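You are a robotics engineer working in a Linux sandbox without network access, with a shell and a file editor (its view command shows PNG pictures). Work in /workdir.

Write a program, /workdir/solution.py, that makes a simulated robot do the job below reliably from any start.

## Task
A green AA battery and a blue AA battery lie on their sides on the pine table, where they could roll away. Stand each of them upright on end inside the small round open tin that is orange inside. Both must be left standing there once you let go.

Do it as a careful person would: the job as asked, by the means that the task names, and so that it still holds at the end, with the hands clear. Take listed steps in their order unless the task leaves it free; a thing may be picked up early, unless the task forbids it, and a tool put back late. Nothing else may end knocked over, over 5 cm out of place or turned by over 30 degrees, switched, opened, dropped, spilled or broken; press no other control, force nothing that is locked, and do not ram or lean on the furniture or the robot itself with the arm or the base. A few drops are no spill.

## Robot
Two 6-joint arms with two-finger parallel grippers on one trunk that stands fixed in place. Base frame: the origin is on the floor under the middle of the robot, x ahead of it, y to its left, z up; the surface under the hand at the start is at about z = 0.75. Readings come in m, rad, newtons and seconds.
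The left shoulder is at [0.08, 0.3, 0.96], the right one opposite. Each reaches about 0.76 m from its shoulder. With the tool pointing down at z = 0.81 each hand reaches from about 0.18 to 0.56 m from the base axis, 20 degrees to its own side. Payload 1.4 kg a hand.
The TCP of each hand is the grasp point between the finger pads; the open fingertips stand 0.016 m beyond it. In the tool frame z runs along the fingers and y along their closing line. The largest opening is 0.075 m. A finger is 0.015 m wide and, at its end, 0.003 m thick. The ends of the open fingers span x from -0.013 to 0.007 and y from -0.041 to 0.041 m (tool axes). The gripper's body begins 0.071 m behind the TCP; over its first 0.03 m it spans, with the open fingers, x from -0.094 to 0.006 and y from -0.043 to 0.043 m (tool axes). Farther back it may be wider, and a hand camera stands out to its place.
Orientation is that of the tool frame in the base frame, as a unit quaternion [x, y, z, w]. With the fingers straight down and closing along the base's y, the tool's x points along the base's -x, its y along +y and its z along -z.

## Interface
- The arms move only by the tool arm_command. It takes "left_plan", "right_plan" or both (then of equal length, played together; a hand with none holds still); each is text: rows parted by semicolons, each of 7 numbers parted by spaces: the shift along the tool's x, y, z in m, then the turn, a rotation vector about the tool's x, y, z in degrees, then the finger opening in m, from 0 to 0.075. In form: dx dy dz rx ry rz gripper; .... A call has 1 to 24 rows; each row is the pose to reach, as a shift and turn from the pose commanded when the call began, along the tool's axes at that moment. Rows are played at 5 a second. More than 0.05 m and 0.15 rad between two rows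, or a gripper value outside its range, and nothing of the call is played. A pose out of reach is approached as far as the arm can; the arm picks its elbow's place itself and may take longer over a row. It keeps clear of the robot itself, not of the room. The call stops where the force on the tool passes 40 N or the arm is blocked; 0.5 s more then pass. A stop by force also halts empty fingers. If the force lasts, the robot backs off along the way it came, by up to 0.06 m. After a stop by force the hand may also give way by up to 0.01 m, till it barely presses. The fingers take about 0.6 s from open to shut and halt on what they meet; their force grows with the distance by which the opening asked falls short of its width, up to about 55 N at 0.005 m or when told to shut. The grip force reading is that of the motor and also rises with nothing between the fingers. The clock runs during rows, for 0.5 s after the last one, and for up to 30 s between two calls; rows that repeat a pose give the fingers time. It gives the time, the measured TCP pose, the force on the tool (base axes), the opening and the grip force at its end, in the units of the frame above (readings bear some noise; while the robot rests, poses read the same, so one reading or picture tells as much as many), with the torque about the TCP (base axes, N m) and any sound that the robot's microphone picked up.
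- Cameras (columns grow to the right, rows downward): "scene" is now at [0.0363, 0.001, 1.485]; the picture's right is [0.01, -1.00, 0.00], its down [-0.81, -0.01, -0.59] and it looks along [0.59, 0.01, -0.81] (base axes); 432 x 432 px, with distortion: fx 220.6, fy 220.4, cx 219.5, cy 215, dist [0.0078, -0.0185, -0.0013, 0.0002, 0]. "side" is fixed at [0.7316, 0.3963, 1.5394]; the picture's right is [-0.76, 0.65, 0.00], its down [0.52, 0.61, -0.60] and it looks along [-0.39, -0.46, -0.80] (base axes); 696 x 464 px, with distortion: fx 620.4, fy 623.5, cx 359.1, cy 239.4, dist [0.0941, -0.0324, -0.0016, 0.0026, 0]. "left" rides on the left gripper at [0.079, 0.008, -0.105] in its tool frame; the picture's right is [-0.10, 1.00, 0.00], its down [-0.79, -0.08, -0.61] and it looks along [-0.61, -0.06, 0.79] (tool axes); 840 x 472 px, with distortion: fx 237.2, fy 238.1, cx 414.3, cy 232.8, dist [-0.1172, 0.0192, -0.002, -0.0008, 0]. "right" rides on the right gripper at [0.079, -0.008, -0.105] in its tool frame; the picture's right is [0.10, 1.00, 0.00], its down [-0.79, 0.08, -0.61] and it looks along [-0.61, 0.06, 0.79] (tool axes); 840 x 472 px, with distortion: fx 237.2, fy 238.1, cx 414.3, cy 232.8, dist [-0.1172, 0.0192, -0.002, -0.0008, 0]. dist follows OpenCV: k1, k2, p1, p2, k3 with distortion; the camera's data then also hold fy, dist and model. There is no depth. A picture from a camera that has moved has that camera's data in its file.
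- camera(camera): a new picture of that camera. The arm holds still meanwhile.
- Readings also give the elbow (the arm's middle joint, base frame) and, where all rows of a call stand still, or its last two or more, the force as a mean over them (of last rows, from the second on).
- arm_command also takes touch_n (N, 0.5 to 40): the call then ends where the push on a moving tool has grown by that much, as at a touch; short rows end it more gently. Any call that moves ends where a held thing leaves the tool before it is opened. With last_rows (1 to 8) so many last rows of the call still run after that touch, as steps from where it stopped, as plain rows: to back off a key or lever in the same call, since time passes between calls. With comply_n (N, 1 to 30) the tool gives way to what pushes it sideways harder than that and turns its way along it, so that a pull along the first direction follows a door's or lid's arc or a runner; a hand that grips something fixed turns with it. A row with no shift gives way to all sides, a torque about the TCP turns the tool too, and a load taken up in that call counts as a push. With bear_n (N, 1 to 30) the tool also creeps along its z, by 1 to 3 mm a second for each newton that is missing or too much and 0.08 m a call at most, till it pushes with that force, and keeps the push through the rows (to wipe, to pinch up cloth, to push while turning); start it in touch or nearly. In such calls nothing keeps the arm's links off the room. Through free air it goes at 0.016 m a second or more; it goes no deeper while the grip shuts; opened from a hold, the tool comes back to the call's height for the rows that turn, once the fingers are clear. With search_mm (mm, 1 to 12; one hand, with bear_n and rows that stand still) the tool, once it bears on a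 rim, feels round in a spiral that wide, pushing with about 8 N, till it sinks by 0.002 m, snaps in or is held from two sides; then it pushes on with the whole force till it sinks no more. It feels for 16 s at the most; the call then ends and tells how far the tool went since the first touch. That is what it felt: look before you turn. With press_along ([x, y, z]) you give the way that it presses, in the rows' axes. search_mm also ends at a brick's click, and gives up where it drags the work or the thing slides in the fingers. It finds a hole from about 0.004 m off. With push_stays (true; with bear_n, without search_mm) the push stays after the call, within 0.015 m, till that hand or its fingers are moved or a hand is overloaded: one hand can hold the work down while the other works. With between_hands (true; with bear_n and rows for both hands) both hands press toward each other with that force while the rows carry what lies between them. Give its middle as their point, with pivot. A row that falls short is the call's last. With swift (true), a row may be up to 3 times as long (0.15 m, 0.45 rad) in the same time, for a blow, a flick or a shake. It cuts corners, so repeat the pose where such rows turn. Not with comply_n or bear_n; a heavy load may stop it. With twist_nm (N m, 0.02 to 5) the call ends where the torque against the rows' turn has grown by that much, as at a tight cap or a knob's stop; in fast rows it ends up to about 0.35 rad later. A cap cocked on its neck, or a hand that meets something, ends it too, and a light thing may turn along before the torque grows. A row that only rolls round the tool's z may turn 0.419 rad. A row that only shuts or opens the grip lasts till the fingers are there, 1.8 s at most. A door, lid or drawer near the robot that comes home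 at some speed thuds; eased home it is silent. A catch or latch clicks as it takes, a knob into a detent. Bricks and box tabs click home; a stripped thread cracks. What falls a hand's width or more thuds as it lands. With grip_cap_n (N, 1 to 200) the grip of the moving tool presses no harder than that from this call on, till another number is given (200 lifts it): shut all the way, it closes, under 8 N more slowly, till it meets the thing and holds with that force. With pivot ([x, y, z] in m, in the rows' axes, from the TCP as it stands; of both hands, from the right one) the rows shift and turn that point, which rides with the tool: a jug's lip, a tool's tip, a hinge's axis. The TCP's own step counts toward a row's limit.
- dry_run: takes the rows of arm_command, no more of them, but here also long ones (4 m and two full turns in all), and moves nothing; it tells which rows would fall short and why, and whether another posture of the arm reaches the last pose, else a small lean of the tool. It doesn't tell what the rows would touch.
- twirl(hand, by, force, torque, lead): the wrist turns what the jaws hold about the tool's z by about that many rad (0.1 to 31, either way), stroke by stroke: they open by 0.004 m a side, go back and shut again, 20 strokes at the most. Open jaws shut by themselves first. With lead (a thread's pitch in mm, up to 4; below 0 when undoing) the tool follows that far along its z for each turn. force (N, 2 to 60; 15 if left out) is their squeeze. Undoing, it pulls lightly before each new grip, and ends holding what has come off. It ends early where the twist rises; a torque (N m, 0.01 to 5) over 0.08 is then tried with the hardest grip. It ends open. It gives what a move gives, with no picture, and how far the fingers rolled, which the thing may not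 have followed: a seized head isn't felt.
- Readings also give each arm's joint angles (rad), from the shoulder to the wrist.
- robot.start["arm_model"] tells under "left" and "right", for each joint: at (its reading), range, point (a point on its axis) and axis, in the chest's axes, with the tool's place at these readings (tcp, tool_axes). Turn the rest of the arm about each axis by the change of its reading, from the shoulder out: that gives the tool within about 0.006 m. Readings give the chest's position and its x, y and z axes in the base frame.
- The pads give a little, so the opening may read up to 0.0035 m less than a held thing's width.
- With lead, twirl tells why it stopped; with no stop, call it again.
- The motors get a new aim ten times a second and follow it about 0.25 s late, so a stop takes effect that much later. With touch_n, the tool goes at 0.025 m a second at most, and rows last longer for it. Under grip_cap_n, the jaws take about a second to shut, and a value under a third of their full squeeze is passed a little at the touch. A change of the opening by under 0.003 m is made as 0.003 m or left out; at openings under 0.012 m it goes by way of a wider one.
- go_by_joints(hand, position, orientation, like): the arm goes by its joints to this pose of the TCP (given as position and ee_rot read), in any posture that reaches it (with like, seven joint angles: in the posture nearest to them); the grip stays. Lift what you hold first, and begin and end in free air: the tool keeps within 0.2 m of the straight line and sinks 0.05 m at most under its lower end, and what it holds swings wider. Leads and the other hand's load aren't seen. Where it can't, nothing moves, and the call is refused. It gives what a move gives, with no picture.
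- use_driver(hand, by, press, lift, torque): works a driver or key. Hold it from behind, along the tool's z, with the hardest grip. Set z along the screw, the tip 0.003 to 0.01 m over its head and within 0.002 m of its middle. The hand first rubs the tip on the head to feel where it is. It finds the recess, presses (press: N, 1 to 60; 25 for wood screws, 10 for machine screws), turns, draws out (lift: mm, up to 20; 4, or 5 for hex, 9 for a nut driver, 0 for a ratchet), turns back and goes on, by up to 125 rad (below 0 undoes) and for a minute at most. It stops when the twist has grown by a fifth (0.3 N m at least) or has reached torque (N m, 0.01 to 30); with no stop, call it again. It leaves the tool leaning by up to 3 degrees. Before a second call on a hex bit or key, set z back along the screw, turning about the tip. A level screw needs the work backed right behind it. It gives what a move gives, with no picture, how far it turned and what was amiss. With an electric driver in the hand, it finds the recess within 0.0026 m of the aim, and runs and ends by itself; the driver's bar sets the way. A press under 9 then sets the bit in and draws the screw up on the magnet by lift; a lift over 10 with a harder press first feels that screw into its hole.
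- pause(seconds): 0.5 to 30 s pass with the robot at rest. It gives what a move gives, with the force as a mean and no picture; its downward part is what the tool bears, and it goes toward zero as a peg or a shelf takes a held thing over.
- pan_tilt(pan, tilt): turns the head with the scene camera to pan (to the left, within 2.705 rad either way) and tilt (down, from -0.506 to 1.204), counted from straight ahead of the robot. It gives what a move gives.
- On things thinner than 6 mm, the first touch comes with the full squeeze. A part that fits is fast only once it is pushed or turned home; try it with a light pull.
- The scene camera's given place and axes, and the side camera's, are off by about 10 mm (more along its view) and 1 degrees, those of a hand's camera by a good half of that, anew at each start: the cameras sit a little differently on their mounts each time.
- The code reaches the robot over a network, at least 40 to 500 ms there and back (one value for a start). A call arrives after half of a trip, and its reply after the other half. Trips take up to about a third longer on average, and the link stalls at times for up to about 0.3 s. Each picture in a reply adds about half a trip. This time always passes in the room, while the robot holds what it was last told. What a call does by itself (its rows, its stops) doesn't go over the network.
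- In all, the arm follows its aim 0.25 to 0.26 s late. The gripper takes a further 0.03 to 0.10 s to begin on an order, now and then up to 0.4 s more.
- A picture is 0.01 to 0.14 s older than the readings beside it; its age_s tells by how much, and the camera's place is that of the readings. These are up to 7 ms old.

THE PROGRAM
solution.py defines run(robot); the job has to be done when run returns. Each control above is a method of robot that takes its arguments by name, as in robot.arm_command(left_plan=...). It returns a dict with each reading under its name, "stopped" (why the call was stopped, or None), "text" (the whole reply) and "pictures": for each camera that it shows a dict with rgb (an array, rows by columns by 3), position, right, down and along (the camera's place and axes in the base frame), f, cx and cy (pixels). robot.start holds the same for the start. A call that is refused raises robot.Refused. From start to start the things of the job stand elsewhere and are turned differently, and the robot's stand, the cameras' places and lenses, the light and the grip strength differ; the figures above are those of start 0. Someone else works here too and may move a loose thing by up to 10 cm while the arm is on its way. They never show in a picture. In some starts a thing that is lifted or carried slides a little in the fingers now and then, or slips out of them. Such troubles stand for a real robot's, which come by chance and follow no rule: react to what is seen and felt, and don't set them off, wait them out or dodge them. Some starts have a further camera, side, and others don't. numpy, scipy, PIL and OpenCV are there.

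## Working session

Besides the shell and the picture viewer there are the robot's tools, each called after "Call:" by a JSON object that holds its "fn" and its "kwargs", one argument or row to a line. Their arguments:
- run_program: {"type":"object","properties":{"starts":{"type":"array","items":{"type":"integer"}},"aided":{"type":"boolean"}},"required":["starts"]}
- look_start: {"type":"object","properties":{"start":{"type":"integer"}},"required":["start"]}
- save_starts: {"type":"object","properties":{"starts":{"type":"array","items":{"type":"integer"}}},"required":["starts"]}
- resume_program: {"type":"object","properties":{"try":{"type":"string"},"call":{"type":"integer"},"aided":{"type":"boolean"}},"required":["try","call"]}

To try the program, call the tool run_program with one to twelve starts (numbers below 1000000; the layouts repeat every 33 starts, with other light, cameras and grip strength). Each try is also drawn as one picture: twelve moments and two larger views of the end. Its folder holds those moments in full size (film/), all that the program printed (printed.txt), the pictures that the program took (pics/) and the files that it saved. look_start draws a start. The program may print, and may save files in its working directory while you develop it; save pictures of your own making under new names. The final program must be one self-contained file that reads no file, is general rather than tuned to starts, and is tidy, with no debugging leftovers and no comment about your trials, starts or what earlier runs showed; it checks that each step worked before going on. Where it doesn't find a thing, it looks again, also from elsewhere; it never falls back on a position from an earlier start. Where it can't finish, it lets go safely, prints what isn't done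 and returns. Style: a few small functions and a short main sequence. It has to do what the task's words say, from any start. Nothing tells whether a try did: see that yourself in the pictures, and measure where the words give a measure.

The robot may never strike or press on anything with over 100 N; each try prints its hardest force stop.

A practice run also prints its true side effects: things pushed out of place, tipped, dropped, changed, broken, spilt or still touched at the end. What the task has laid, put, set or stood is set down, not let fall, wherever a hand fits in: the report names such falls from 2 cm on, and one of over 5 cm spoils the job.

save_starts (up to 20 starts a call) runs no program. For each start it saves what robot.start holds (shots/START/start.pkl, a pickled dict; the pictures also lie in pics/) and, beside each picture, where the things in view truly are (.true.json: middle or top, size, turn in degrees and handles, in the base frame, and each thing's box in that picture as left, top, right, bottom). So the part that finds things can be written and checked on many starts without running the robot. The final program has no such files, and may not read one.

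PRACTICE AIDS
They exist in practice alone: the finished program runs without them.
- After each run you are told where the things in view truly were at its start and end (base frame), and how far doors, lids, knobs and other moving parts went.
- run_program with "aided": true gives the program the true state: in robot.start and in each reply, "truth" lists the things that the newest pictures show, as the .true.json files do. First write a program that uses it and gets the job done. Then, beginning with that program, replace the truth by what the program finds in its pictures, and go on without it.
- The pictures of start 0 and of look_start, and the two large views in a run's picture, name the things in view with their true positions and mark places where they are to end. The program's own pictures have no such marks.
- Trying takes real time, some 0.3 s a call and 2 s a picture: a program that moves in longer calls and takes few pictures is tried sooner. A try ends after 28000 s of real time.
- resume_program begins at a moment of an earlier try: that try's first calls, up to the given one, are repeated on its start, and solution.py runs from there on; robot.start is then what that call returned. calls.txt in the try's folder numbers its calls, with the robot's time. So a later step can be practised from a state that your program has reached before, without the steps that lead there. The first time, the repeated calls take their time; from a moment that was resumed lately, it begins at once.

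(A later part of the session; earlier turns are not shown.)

Call:
{"fn": "run_program", "kwargs": {
  "starts": [233,234,235,236,237,238,239,240,241,242,243,244]
}}

```text
start 233: the program ran to its end; ended at 108 s after 115 calls; force stops 0; side effects: none; picture: runs/051_start233/film.png
truly, at the start (base frame, m): rechargeable aa battery middle [0.359, 0.169, 0.757], turned -112.0 degrees; round pick tin middle [0.52, -0.099, 0.84], turned 0.0 degrees; rechargeable aa battery middle [0.309, -0.358, 0.757], turned -29.0 degrees; lid middle [0.54, -0.099, 0.82], turned 0.0 degrees; tin of toffees middle [0.54, -0.099, 0.788], turned 0.0 degrees; pick tin lid middle [0.7, -0.279, 0.753], turned 0.0 degrees; eraser middle [0.65, 0.121, 0.756], turned 0.0 degrees
truly, at the end (base frame, m): rechargeable aa battery middle [0.54, -0.106, 0.858], turned 112.0 degrees; round pick tin middle [0.52, -0.099, 0.84], turned 0.0 degrees; rechargeable aa battery middle [0.506, -0.094, 0.858], turned -147.0 degrees
The green battery stands in the tin.
The blue battery stands in the tin.

start 234: the program ran to its end; ended at 278 s after 211 calls; force stops 0; side effects: none; picture: runs/051_start234/film.png
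truly, at the start (base frame, m): rechargeable aa battery middle [0.455, 0.209, 0.757], turned 3.0 degrees; round pick tin middle [0.541, -0.02, 0.84], turned 0.0 degrees; rechargeable aa battery middle [0.537, -0.246, 0.757], turned -153.0 degrees; eraser middle [0.671, 0.2, 0.756], turned 0.0 degrees; lid middle [0.561, -0.02, 0.82], turned 0.0 degrees; tin of toffees middle [0.561, -0.02, 0.788], turned 0.0 degrees; pick tin lid middle [0.721, -0.2, 0.753], turned 0.0 degrees
truly, at the end (base frame, m): rechargeable aa battery middle [0.555, -0.021, 0.858], turned 69.0 degrees; round pick tin middle [0.541, -0.02, 0.84], turned 0.0 degrees; rechargeable aa battery middle [0.531, -0.016, 0.858], turned -155.0 degrees
The green battery stands in the tin.
The blue battery stands in the tin.

start 235: the program ran to its end; ended at 180 s after 149 calls; force stops 0; side effects: none; picture: runs/051_start235/film.png
truly, at the start (base frame, m): rechargeable aa battery middle [0.389, -0.06, 0.757], turned 131.0 degrees; round pick tin middle [0.47, -0.213, 0.84], turned 0.0 degrees; rechargeable aa battery middle [0.274, -0.319, 0.757], turned 91.0 degrees; lid middle [0.49, -0.213, 0.82], turned 0.0 degrees; tin of toffees middle [0.49, -0.213, 0.788], turned 0.0 degrees; pick tin lid middle [0.65, -0.393, 0.753], turned 0.0 degrees; eraser middle [0.6, 0.007, 0.756], turned 0.0 degrees
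truly, at the end (base frame, m): rechargeable aa battery middle [0.49, -0.216, 0.858], turned 146.0 degrees; round pick tin middle [0.47, -0.213, 0.84], turned 0.0 degrees; rechargeable aa battery middle [0.461, -0.205, 0.858], turned 149.0 degrees
The green battery stands in the tin.
The blue battery stands in the tin.

start 236: the program ran to its end; ended at 147 s after 115 calls; force stops 0; side effects: none; picture: runs/051_start236/film.png
truly, at the start (base frame, m): rechargeable aa battery middle [0.406, 0.129, 0.757], turned 79.0 degrees; round pick tin middle [0.52, -0.15, 0.84], turned 0.0 degrees; rechargeable aa battery middle [0.366, -0.446, 0.757], turned 88.0 degrees; lid middle [0.54, -0.15, 0.82], turned 0.0 degrees; tin of toffees middle [0.54, -0.15, 0.788], turned 0.0 degrees; pick tin lid middle [0.7, -0.33, 0.753], turned 0.0 degrees; eraser middle [0.65, 0.07, 0.756], turned 0.0 degrees
truly, at the end (base frame, m): rechargeable aa battery middle [0.537, -0.159, 0.858], turned 116.0 degrees; round pick tin middle [0.52, -0.15, 0.84], turned 0.0 degrees; rechargeable aa battery middle [0.504, -0.148, 0.858], turned -149.0 degrees
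The green battery stands in the tin.
The blue battery stands in the tin.

start 237: the program ran to its end; ended at 264 s after 225 calls; force stops 0; side effects: none; picture: runs/051_start237/film.png
truly, at the start (base frame, m): rechargeable aa battery middle [0.381, -0.001, 0.757], turned 49.0 degrees; round pick tin middle [0.52, -0.155, 0.84], turned 0.0 degrees; rechargeable aa battery middle [0.555, -0.299, 0.757], turned -129.0 degrees; lid middle [0.54, -0.155, 0.82], turned 0.0 degrees; tin of toffees middle [0.54, -0.155, 0.788], turned 0.0 degrees; pick tin lid middle [0.7, -0.335, 0.753], turned 0.0 degrees; eraser middle [0.65, 0.065, 0.756], turned 0.0 degrees
truly, at the end (base frame, m): rechargeable aa battery middle [0.536, -0.161, 0.858], turned 130.0 degrees; round pick tin middle [0.52, -0.155, 0.84], turned 0.0 degrees; rechargeable aa battery middle [0.508, -0.147, 0.858], turned -3.0 degrees
Setback: stopped (right hand): the held thing left the tool; the commanded pose is now the measured one
The green battery stands in the tin.
The blue battery stands in the tin.

start 238: the program ran to its end; ended at 180 s after 192 calls; force stops 0; side effects: none; picture: runs/051_start238/film.png
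truly, at the start (base frame, m): rechargeable aa battery middle [0.547, 0.336, 0.757], turned 88.0 degrees; round pick tin middle [0.57, 0.122, 0.84], turned 0.0 degrees; rechargeable aa battery middle [0.407, -0.186, 0.757], turned 27.0 degrees; pick tin lid middle [0.75, -0.058, 0.753], turned 0.0 degrees
truly, at the end (base frame, m): rechargeable aa battery middle [0.582, 0.128, 0.858], turned 70.0 degrees; round pick tin middle [0.57, 0.122, 0.84], turned 0.0 degrees; rechargeable aa battery middle [0.557, 0.119, 0.858], turned -156.0 degrees
Setback: the green battery is not where it was
The green battery stands in the tin.
The blue battery stands in the tin.

start 239: the program ran to its end; ended at 204 s after 183 calls; force stops 0; side effects: none; picture: runs/051_start239/film.png
truly, at the start (base frame, m): rechargeable aa battery middle [0.574, 0.313, 0.757], turned -156.0 degrees; round pick tin middle [0.52, 0.126, 0.84], turned 0.0 degrees; rechargeable aa battery middle [0.473, -0.067, 0.757], turned -158.0 degrees; pick tin lid middle [0.7, -0.054, 0.753], turned 0.0 degrees
truly, at the end (base frame, m): rechargeable aa battery middle [0.537, 0.129, 0.858], turned -70.0 degrees; round pick tin middle [0.52, 0.126, 0.84], turned 0.0 degrees; rechargeable aa battery middle [0.509, 0.118, 0.858], turned 158.0 degrees
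Setback: the green battery is not where it was
The green battery stands in the tin.
The blue battery stands in the tin.

start 240: the program ran to its end; ended at 190 s after 152 calls; force stops 0; side effects: none; picture: runs/051_start240/film.png
truly, at the start (base frame, m): rechargeable aa battery middle [0.343, 0.314, 0.757], turned -13.0 degrees; round pick tin middle [0.52, 0.163, 0.84], turned 0.0 degrees; rechargeable aa battery middle [0.557, -0.026, 0.757], turned -95.0 degrees; lid middle [0.54, 0.163, 0.82], turned 0.0 degrees; tin of toffees middle [0.54, 0.163, 0.788], turned 0.0 degrees; eraser middle [0.65, 0.383, 0.756], turned 0.0 degrees; pick tin lid middle [0.7, -0.017, 0.753], turned 0.0 degrees
truly, at the end (base frame, m): rechargeable aa battery middle [0.538, 0.167, 0.858], turned 147.0 degrees; round pick tin middle [0.52, 0.163, 0.84], turned 0.0 degrees; rechargeable aa battery middle [0.506, 0.16, 0.858], turned -144.0 degrees
The green battery stands in the tin.
The blue battery stands in the tin.

start 241: the program ran to its end; ended at 182 s after 184 calls; force stops 0; side effects: none; picture: runs/051_start241/film.png
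truly, at the start (base frame, m): rechargeable aa battery middle [0.513, 0.299, 0.757], turned 175.0 degrees; round pick tin middle [0.52, 0.061, 0.84], turned 0.0 degrees; rechargeable aa battery middle [0.308, -0.149, 0.757], turned 36.0 degrees; lid middle [0.54, 0.061, 0.82], turned 0.0 degrees; eraser middle [0.65, 0.281, 0.756], turned 0.0 degrees; tin of toffees middle [0.54, 0.061, 0.788], turned 0.0 degrees; pick tin lid middle [0.7, -0.119, 0.753], turned 0.0 degrees
truly, at the end (base frame, m): rechargeable aa battery middle [0.543, 0.059, 0.858], turned 35.0 degrees; round pick tin middle [0.52, 0.061, 0.84], turned 0.0 degrees; rechargeable aa battery middle [0.506, 0.058, 0.858], turned -147.0 degrees
Setback: the green battery is not where it was
The green battery stands in the tin.
The blue battery stands in the tin.

start 242: the program ran to its end; ended at 235 s after 207 calls; force stops 0; side effects: none; picture: runs/051_start242/film.png
truly, at the start (base frame, m): rechargeable aa battery middle [0.591, 0.172, 0.757], turned 113.0 degrees; round pick tin middle [0.552, -0.02, 0.84], turned 0.0 degrees; rechargeable aa battery middle [0.525, -0.197, 0.757], turned -142.0 degrees; eraser middle [0.682, 0.2, 0.756], turned 0.0 degrees; lid middle [0.572, -0.02, 0.82], turned 0.0 degrees; tin of toffees middle [0.572, -0.02, 0.788], turned 0.0 degrees; pick tin lid middle [0.732, -0.2, 0.753], turned 0.0 degrees
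truly, at the end (base frame, m): rechargeable aa battery middle [0.57, -0.023, 0.858], turned 127.0 degrees; round pick tin middle [0.552, -0.02, 0.84], turned 0.0 degrees; rechargeable aa battery middle [0.541, -0.015, 0.858], turned 173.0 degrees
The green battery stands in the tin.
The blue battery stands in the tin.

start 243: the program ran to its end; ended at 245 s after 229 calls; force stops 0; side effects: none; picture: runs/051_start243/film.png
truly, at the start (base frame, m): rechargeable aa battery middle [0.342, 0.175, 0.757], turned 157.0 degrees; round pick tin middle [0.462, 0.08, 0.84], turned 45.0 degrees; rechargeable aa battery middle [0.596, -0.156, 0.757], turned -128.0 degrees; eraser middle [0.398, 0.327, 0.756], turned 45.0 degrees; lid middle [0.476, 0.094, 0.82], turned 45.0 degrees; tin of toffees middle [0.476, 0.094, 0.788], turned 45.0 degrees; pick tin lid middle [0.716, 0.08, 0.753], turned 45.0 degrees
truly, at the end (base frame, m): rechargeable aa battery middle [0.483, 0.079, 0.858], turned -169.0 degrees; round pick tin middle [0.462, 0.08, 0.84], turned 45.0 degrees; rechargeable aa battery middle [0.447, 0.077, 0.858], turned -132.0 degrees; eraser middle [0.398, 0.327, 0.756], turned 45.0 degrees
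Setback: stopped in row 3 (left hand): the held thing left the tool; the commanded pose is now the measured one
The green battery stands in the tin.
The blue battery stands in the tin.

start 244: the program ran to its end; ended at 172 s after 162 calls; force stops 0; side effects: none; picture: runs/051_start244/film.png
truly, at the start (base frame, m): rechargeable aa battery middle [0.498, 0.388, 0.757], turned -11.0 degrees; round pick tin middle [0.52, 0.117, 0.84], turned 0.0 degrees; rechargeable aa battery middle [0.425, -0.162, 0.757], turned 125.0 degrees; lid middle [0.54, 0.117, 0.82], turned 0.0 degrees; tin of toffees middle [0.54, 0.117, 0.788], turned 0.0 degrees; eraser middle [0.65, 0.337, 0.756], turned 0.0 degrees; pick tin lid middle [0.7, -0.063, 0.753], turned 0.0 degrees
truly, at the end (base frame, m): rechargeable aa battery middle [0.541, 0.121, 0.858], turned 119.0 degrees; round pick tin middle [0.52, 0.117, 0.84], turned 0.0 degrees; rechargeable aa battery middle [0.505, 0.12, 0.858], turned 177.0 degrees
The green battery stands in the tin.
The blue battery stands in the tin.
```

View /workdir/runs/051_start243/film.png

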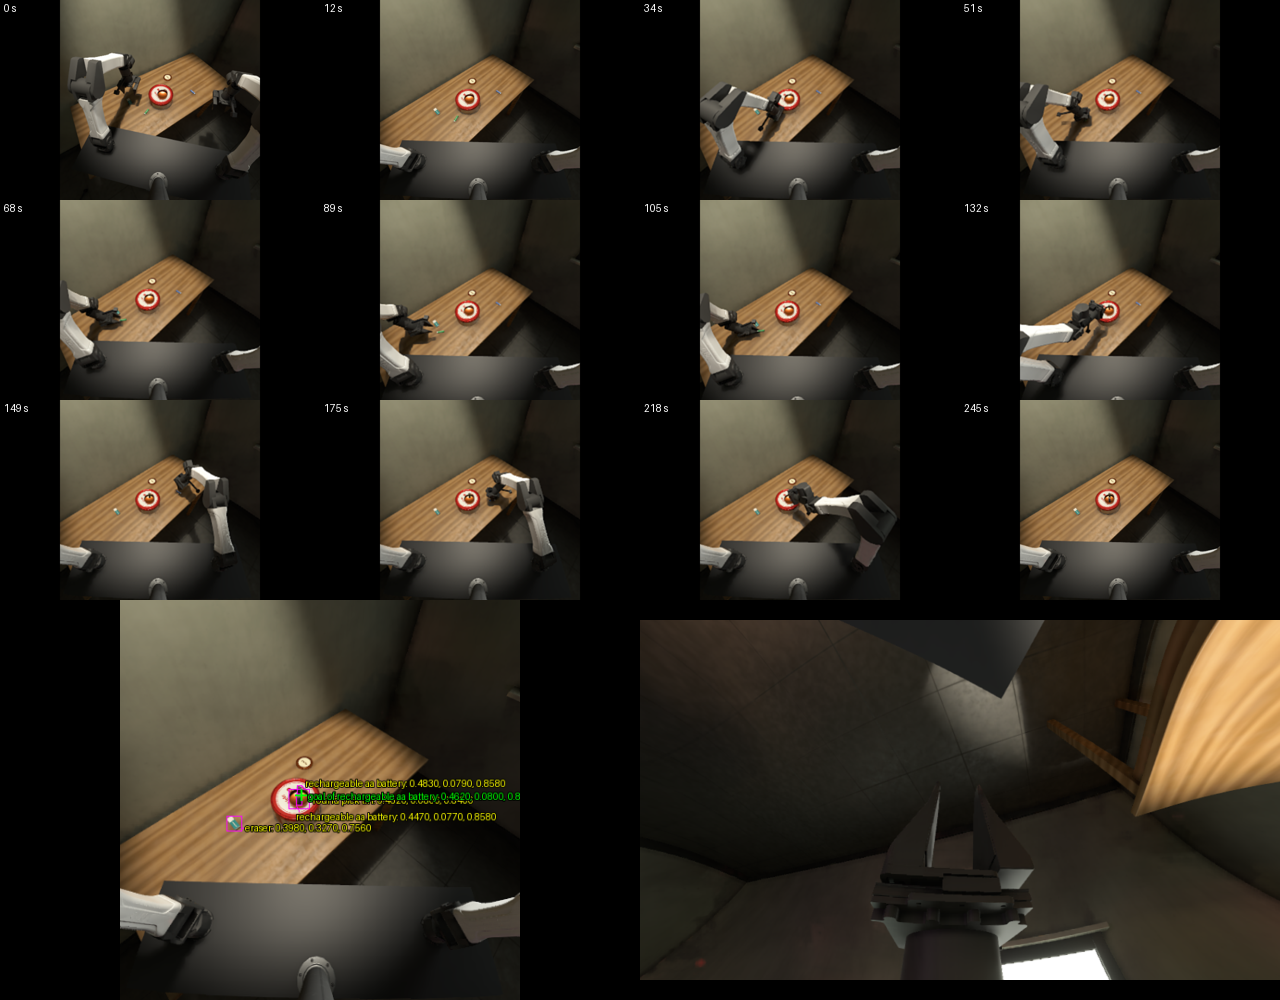

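Call:
{"fn": "run_program", "kwargs": {
  "starts": [245,246,247,248,249,250,251,252,253,254,255,256]
}}

```text
start 245: the program ran to its end; ended at 232 s after 201 calls; force stops 0; side effects: none; picture: runs/052_start245/film.png
truly, at the start (base frame, m): rechargeable aa battery middle [0.526, 0.153, 0.757], turned -49.0 degrees; round pick tin middle [0.52, -0.135, 0.84], turned 0.0 degrees; rechargeable aa battery middle [0.488, -0.454, 0.757], turned 6.0 degrees; lid middle [0.54, -0.135, 0.82], turned 0.0 degrees; tin of toffees middle [0.54, -0.135, 0.788], turned 0.0 degrees; pick tin lid middle [0.7, -0.315, 0.753], turned 0.0 degrees; eraser middle [0.65, 0.085, 0.756], turned 0.0 degrees
truly, at the end (base frame, m): rechargeable aa battery middle [0.539, -0.141, 0.858], turned -168.0 degrees; round pick tin middle [0.52, -0.135, 0.84], turned 0.0 degrees; rechargeable aa battery middle [0.511, -0.132, 0.858], turned -67.0 degrees
The green battery stands in the tin.
The blue battery stands in the tin.

start 246: the program ran to its end; ended at 242 s after 183 calls; force stops 0; side effects: none; picture: runs/052_start246/film.png
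truly, at the start (base frame, m): rechargeable aa battery middle [0.323, 0.338, 0.757], turned -18.0 degrees; round pick tin middle [0.52, 0.123, 0.84], turned 0.0 degrees; rechargeable aa battery middle [0.373, -0.032, 0.757], turned 9.0 degrees; lid middle [0.54, 0.123, 0.82], turned 0.0 degrees; tin of toffees middle [0.54, 0.123, 0.788], turned 0.0 degrees; eraser middle [0.65, 0.343, 0.756], turned 0.0 degrees; pick tin lid middle [0.7, -0.057, 0.753], turned 0.0 degrees
truly, at the end (base frame, m): rechargeable aa battery middle [0.539, 0.128, 0.858], turned 126.0 degrees; round pick tin middle [0.52, 0.123, 0.84], turned 0.0 degrees; rechargeable aa battery middle [0.508, 0.123, 0.858], turned -104.0 degrees
Setback: stopped in row 4 (right hand): the held thing left the tool; the commanded pose is now the measured one
The green battery stands in the tin.
The blue battery stands in the tin.

start 247: the program ran to its end; ended at 182 s after 145 calls; force stops 0; side effects: none; picture: runs/052_start247/film.png
truly, at the start (base frame, m): rechargeable aa battery middle [0.401, 0.325, 0.757], turned 13.0 degrees; round pick tin middle [0.52, -0.007, 0.84], turned 0.0 degrees; rechargeable aa battery middle [0.508, -0.154, 0.757], turned -59.0 degrees; eraser middle [0.65, 0.213, 0.756], turned 0.0 degrees; lid middle [0.54, -0.007, 0.82], turned 0.0 degrees; tin of toffees middle [0.54, -0.007, 0.788], turned 0.0 degrees; pick tin lid middle [0.7, -0.187, 0.753], turned 0.0 degrees
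truly, at the end (base frame, m): rechargeable aa battery middle [0.537, -0.008, 0.858], turned 129.0 degrees; round pick tin middle [0.52, -0.007, 0.84], turned 0.0 degrees; rechargeable aa battery middle [0.51, -0.006, 0.858], turned -165.0 degrees
Setback: the green battery is not where it was
Setback: the blue battery is not where it was
The green battery stands in the tin.
The blue battery stands in the tin.

start 248: the program ran to its end; ended at 201 s after 217 calls; force stops 0; side effects: none; picture: runs/052_start248/film.png
truly, at the start (base frame, m): rechargeable aa battery middle [0.582, 0.146, 0.757], turned -58.0 degrees; round pick tin middle [0.57, -0.066, 0.84], turned 0.0 degrees; rechargeable aa battery middle [0.612, -0.283, 0.757], turned -6.0 degrees; lid middle [0.59, -0.066, 0.82], turned 0.0 degrees; tin of toffees middle [0.59, -0.066, 0.788], turned 0.0 degrees; eraser middle [0.7, 0.154, 0.756], turned 0.0 degrees; pick tin lid middle [0.75, -0.246, 0.753], turned 0.0 degrees
truly, at the end (base frame, m): rechargeable aa battery middle [0.591, -0.074, 0.858], turned 155.0 degrees; round pick tin middle [0.57, -0.066, 0.84], turned 0.0 degrees; rechargeable aa battery middle [0.555, -0.064, 0.858], turned -135.0 degrees
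Setback: the green battery is not where it was
The green battery stands in the tin.
The blue battery stands in the tin.

start 249: the program ran to its end; ended at 422 s after 344 calls; force stops 0; side effects: none; picture: runs/052_start249/film.png
truly, at the start (base frame, m): rechargeable aa battery middle [0.361, 0.136, 0.757], turned 57.0 degrees; round pick tin middle [0.518, 0.065, 0.84], turned 45.0 degrees; rechargeable aa battery middle [0.614, -0.218, 0.757], turned -31.0 degrees; eraser middle [0.454, 0.313, 0.756], turned 45.0 degrees; lid middle [0.532, 0.079, 0.82], turned 45.0 degrees; tin of toffees middle [0.532, 0.079, 0.788], turned 45.0 degrees
truly, at the end (base frame, m): rechargeable aa battery middle [0.54, 0.063, 0.858], turned 178.0 degrees; round pick tin middle [0.518, 0.065, 0.84], turned 45.0 degrees; rechargeable aa battery middle [0.505, 0.058, 0.858], turned -1.0 degrees; eraser middle [0.454, 0.313, 0.756], turned 45.0 degrees
Setback: stopped in row 3 (left hand): the held thing left the tool; the commanded pose is now the measured one
Setback: the blue battery is not seen clearly in the fingers
Setback: the blue battery has swung round in the fingers
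Setback: the blue battery has swung round in the fingers
The green battery stands in the tin.
The blue battery stands in the tin.

start 250: the program ran to its end; ended at 177 s after 163 calls; force stops 0; side effects: none; picture: runs/052_start250/film.png
truly, at the start (base frame, m): rechargeable aa battery middle [0.574, 0.369, 0.757], turned 35.0 degrees; round pick tin middle [0.52, 0.176, 0.84], turned 0.0 degrees; rechargeable aa battery middle [0.371, 0.061, 0.757], turned -54.0 degrees; pick tin lid middle [0.7, -0.004, 0.753], turned 0.0 degrees
truly, at the end (base frame, m): rechargeable aa battery middle [0.532, 0.184, 0.858], turned 151.0 degrees; round pick tin middle [0.52, 0.176, 0.84], turned 0.0 degrees; rechargeable aa battery middle [0.51, 0.174, 0.858], turned -144.0 degrees
The green battery stands in the tin.
The blue battery stands in the tin.

start 251: the program ran to its end; ended at 260 s after 250 calls; force stops 0; side effects: none; picture: runs/052_start251/film.png
truly, at the start (base frame, m): rechargeable aa battery middle [0.344, 0.068, 0.757], turned 23.0 degrees; round pick tin middle [0.484, 0.031, 0.84], turned 45.0 degrees; rechargeable aa battery middle [0.518, -0.126, 0.757], turned -170.0 degrees; eraser middle [0.42, 0.279, 0.756], turned 45.0 degrees; lid middle [0.498, 0.045, 0.82], turned 45.0 degrees; tin of toffees middle [0.498, 0.045, 0.788], turned 45.0 degrees
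truly, at the end (base frame, m): rechargeable aa battery middle [0.501, 0.031, 0.858], turned -104.0 degrees; round pick tin middle [0.484, 0.031, 0.84], turned 45.0 degrees; rechargeable aa battery middle [0.47, 0.029, 0.858], turned 128.0 degrees; eraser middle [0.42, 0.279, 0.756], turned 45.0 degrees
Setback: the green battery is not where it was
Setback: stopped (left hand): the held thing left the tool; the commanded pose is now the measured one
The green battery stands in the tin.
The blue battery stands in the tin.

start 252: the program ran to its end; ended at 281 s after 197 calls; force stops 0; side effects: none; picture: runs/052_start252/film.png
truly, at the start (base frame, m): rechargeable aa battery middle [0.47, 0.262, 0.757], turned 156.0 degrees; round pick tin middle [0.636, 0.08, 0.84], turned 0.0 degrees; rechargeable aa battery middle [0.495, -0.237, 0.757], turned -44.0 degrees; lid middle [0.656, 0.08, 0.82], turned 0.0 degrees; tin of toffees middle [0.656, 0.08, 0.788], turned 0.0 degrees; eraser middle [0.766, 0.3, 0.756], turned 0.0 degrees
truly, at the end (base frame, m): rechargeable aa battery middle [0.656, 0.081, 0.858], turned 111.0 degrees; round pick tin middle [0.636, 0.08, 0.84], turned 0.0 degrees; rechargeable aa battery middle [0.626, 0.08, 0.858], turned -165.0 degrees
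The green battery stands in the tin.
The blue battery stands in the tin.

start 253: the program ran to its end; ended at 278 s after 276 calls; force stops 0; side effects: none; picture: runs/052_start253/film.png
truly, at the start (base frame, m): rechargeable aa battery middle [0.568, 0.16, 0.757], turned -22.0 degrees; round pick tin middle [0.52, -0.021, 0.84], turned 0.0 degrees; rechargeable aa battery middle [0.413, -0.267, 0.757], turned 139.0 degrees; eraser middle [0.65, 0.199, 0.756], turned 0.0 degrees; lid middle [0.54, -0.021, 0.82], turned 0.0 degrees; tin of toffees middle [0.54, -0.021, 0.788], turned 0.0 degrees; pick tin lid middle [0.7, -0.201, 0.753], turned 0.0 degrees
truly, at the end (base frame, m): rechargeable aa battery middle [0.538, -0.02, 0.858], turned 110.0 degrees; round pick tin middle [0.52, -0.021, 0.84], turned 0.0 degrees; rechargeable aa battery middle [0.509, -0.017, 0.858], turned -163.0 degrees
Setback: the green battery could not be lined up with the tin
The green battery stands in the tin.
The blue battery stands in the tin.

start 254: the program ran to its end; ended at 301 s after 313 calls; force stops 0; side effects: none; picture: runs/052_start254/film.png
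truly, at the start (base frame, m): rechargeable aa battery middle [0.45, -0.09, 0.757], turned -17.0 degrees; round pick tin middle [0.52, -0.212, 0.84], turned 0.0 degrees; rechargeable aa battery middle [0.488, -0.39, 0.757], turned -68.0 degrees; lid middle [0.54, -0.212, 0.82], turned 0.0 degrees; tin of toffees middle [0.54, -0.212, 0.788], turned 0.0 degrees; pick tin lid middle [0.7, -0.392, 0.753], turned 0.0 degrees; eraser middle [0.65, 0.008, 0.756], turned 0.0 degrees
truly, at the end (base frame, m): rechargeable aa battery middle [0.536, -0.225, 0.858], turned -31.0 degrees; round pick tin middle [0.52, -0.212, 0.84], turned 0.0 degrees; rechargeable aa battery middle [0.508, -0.204, 0.858], turned -133.0 degrees
Setback: the green battery is not where it was
Setback: stopped (right hand): the held thing left the tool; the commanded pose is now the measured one
Setback: the blue battery slipped out
The green battery stands in the tin.
The blue battery stands in the tin.

start 255: the program ran to its end; ended at 179 s after 194 calls; force stops 0; side effects: none; picture: runs/052_start255/film.png
truly, at the start (base frame, m): rechargeable aa battery middle [0.32, 0.187, 0.757], turned -16.0 degrees; round pick tin middle [0.458, 0.006, 0.84], turned 45.0 degrees; rechargeable aa battery middle [0.582, -0.177, 0.757], turned -112.0 degrees; eraser middle [0.395, 0.253, 0.756], turned 45.0 degrees; lid middle [0.472, 0.02, 0.82], turned 45.0 degrees; tin of toffees middle [0.472, 0.02, 0.788], turned 45.0 degrees; pick tin lid middle [0.713, 0.006, 0.753], turned 45.0 degrees
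truly, at the end (base frame, m): rechargeable aa battery middle [0.476, 0.003, 0.858], turned 137.0 degrees; round pick tin middle [0.458, 0.006, 0.84], turned 45.0 degrees; rechargeable aa battery middle [0.442, 0.004, 0.858], turned 177.0 degrees; eraser middle [0.395, 0.253, 0.756], turned 45.0 degrees
The green battery stands in the tin.
The blue battery stands in the tin.

start 256: the program ran to its end; ended at 189 s after 166 calls; force stops 0; side effects: none; picture: runs/052_start256/film.png
truly, at the start (base frame, m): rechargeable aa battery middle [0.467, 0.103, 0.757], turned -174.0 degrees; round pick tin middle [0.57, -0.155, 0.84], turned 0.0 degrees; rechargeable aa battery middle [0.399, -0.441, 0.757], turned 101.0 degrees; lid middle [0.59, -0.155, 0.82], turned 0.0 degrees; tin of toffees middle [0.59, -0.155, 0.788], turned 0.0 degrees; pick tin lid middle [0.75, -0.335, 0.753], turned 0.0 degrees; eraser middle [0.7, 0.065, 0.756], turned 0.0 degrees
truly, at the end (base frame, m): rechargeable aa battery middle [0.59, -0.161, 0.858], turned 127.0 degrees; round pick tin middle [0.57, -0.155, 0.84], turned 0.0 degrees; rechargeable aa battery middle [0.559, -0.149, 0.858], turned 169.0 degrees
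The green battery stands in the tin.
The blue battery stands in the tin.
```

View /workdir/runs/052_start249/film.png

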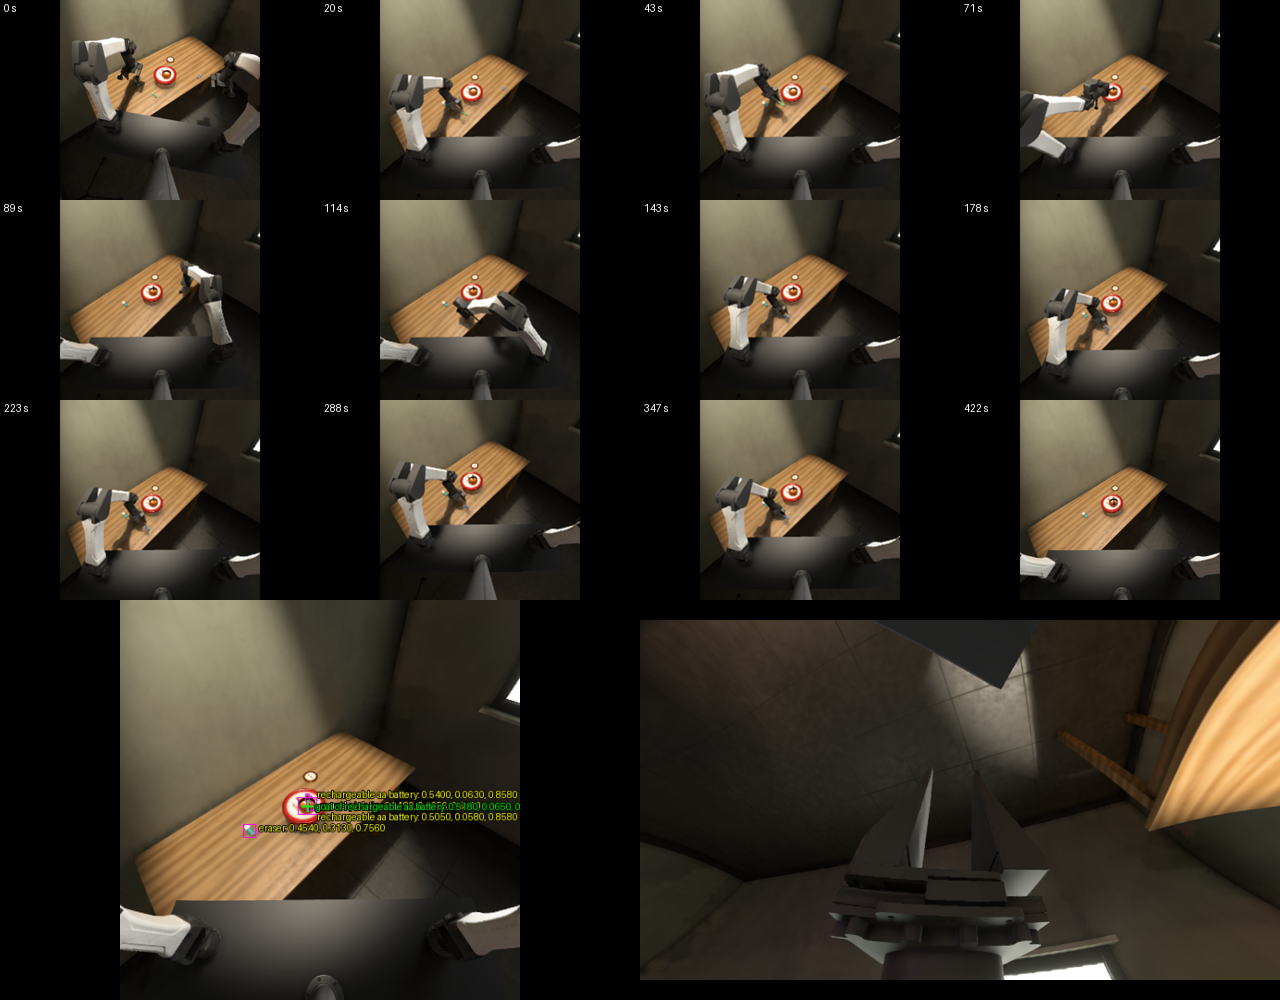

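```bash
cd /workdir && md5sum solution.py final_051.py && grep -nE "open\(|pickle|truth|imwrite|imread|[^.]\blog\(|TODO|debug" solution.py; grep -n "print(" solution.py; grep -nE "^(import|from) " solution.py; python3 -m pyflakes solution.py 2>&1 | head; for k in "left the tool\|slipped out" "not where it was" "swung\|not seen clearly\|lined up\|did not come down" "Not done"; do echo "$k: $(grep -l "$k" runs/05[12]_start*/printed.txt | sed 's/.*start\([0-9]*\).*/\1/' | xargs)"; done
```

```text
2517276ddfb1b5db77f87d9f912eff02  solution.py
2517276ddfb1b5db77f87d9f912eff02  final_051.py
863:        print(f"The {arm.name} arm could not be parked: {why}")
874:            print(f"Setback: {why}")
879:        print(f"The {colour} battery stands in the tin." if colour in standing else
7:import itertools
8:from typing import NamedTuple
10:import cv2
11:import numpy as np
12:from scipy.ndimage import map_coordinates
13:from scipy.optimize import least_squares
14:from scipy.spatial.transform import Rotation
python3.13: No module named pyflakes
left the tool\|slipped out: 237 243 246 249 251 254
not where it was: 238 239 241 247 248 251 254
swung\|not seen clearly\|lined up\|did not come down: 249 253
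Not done: 
```

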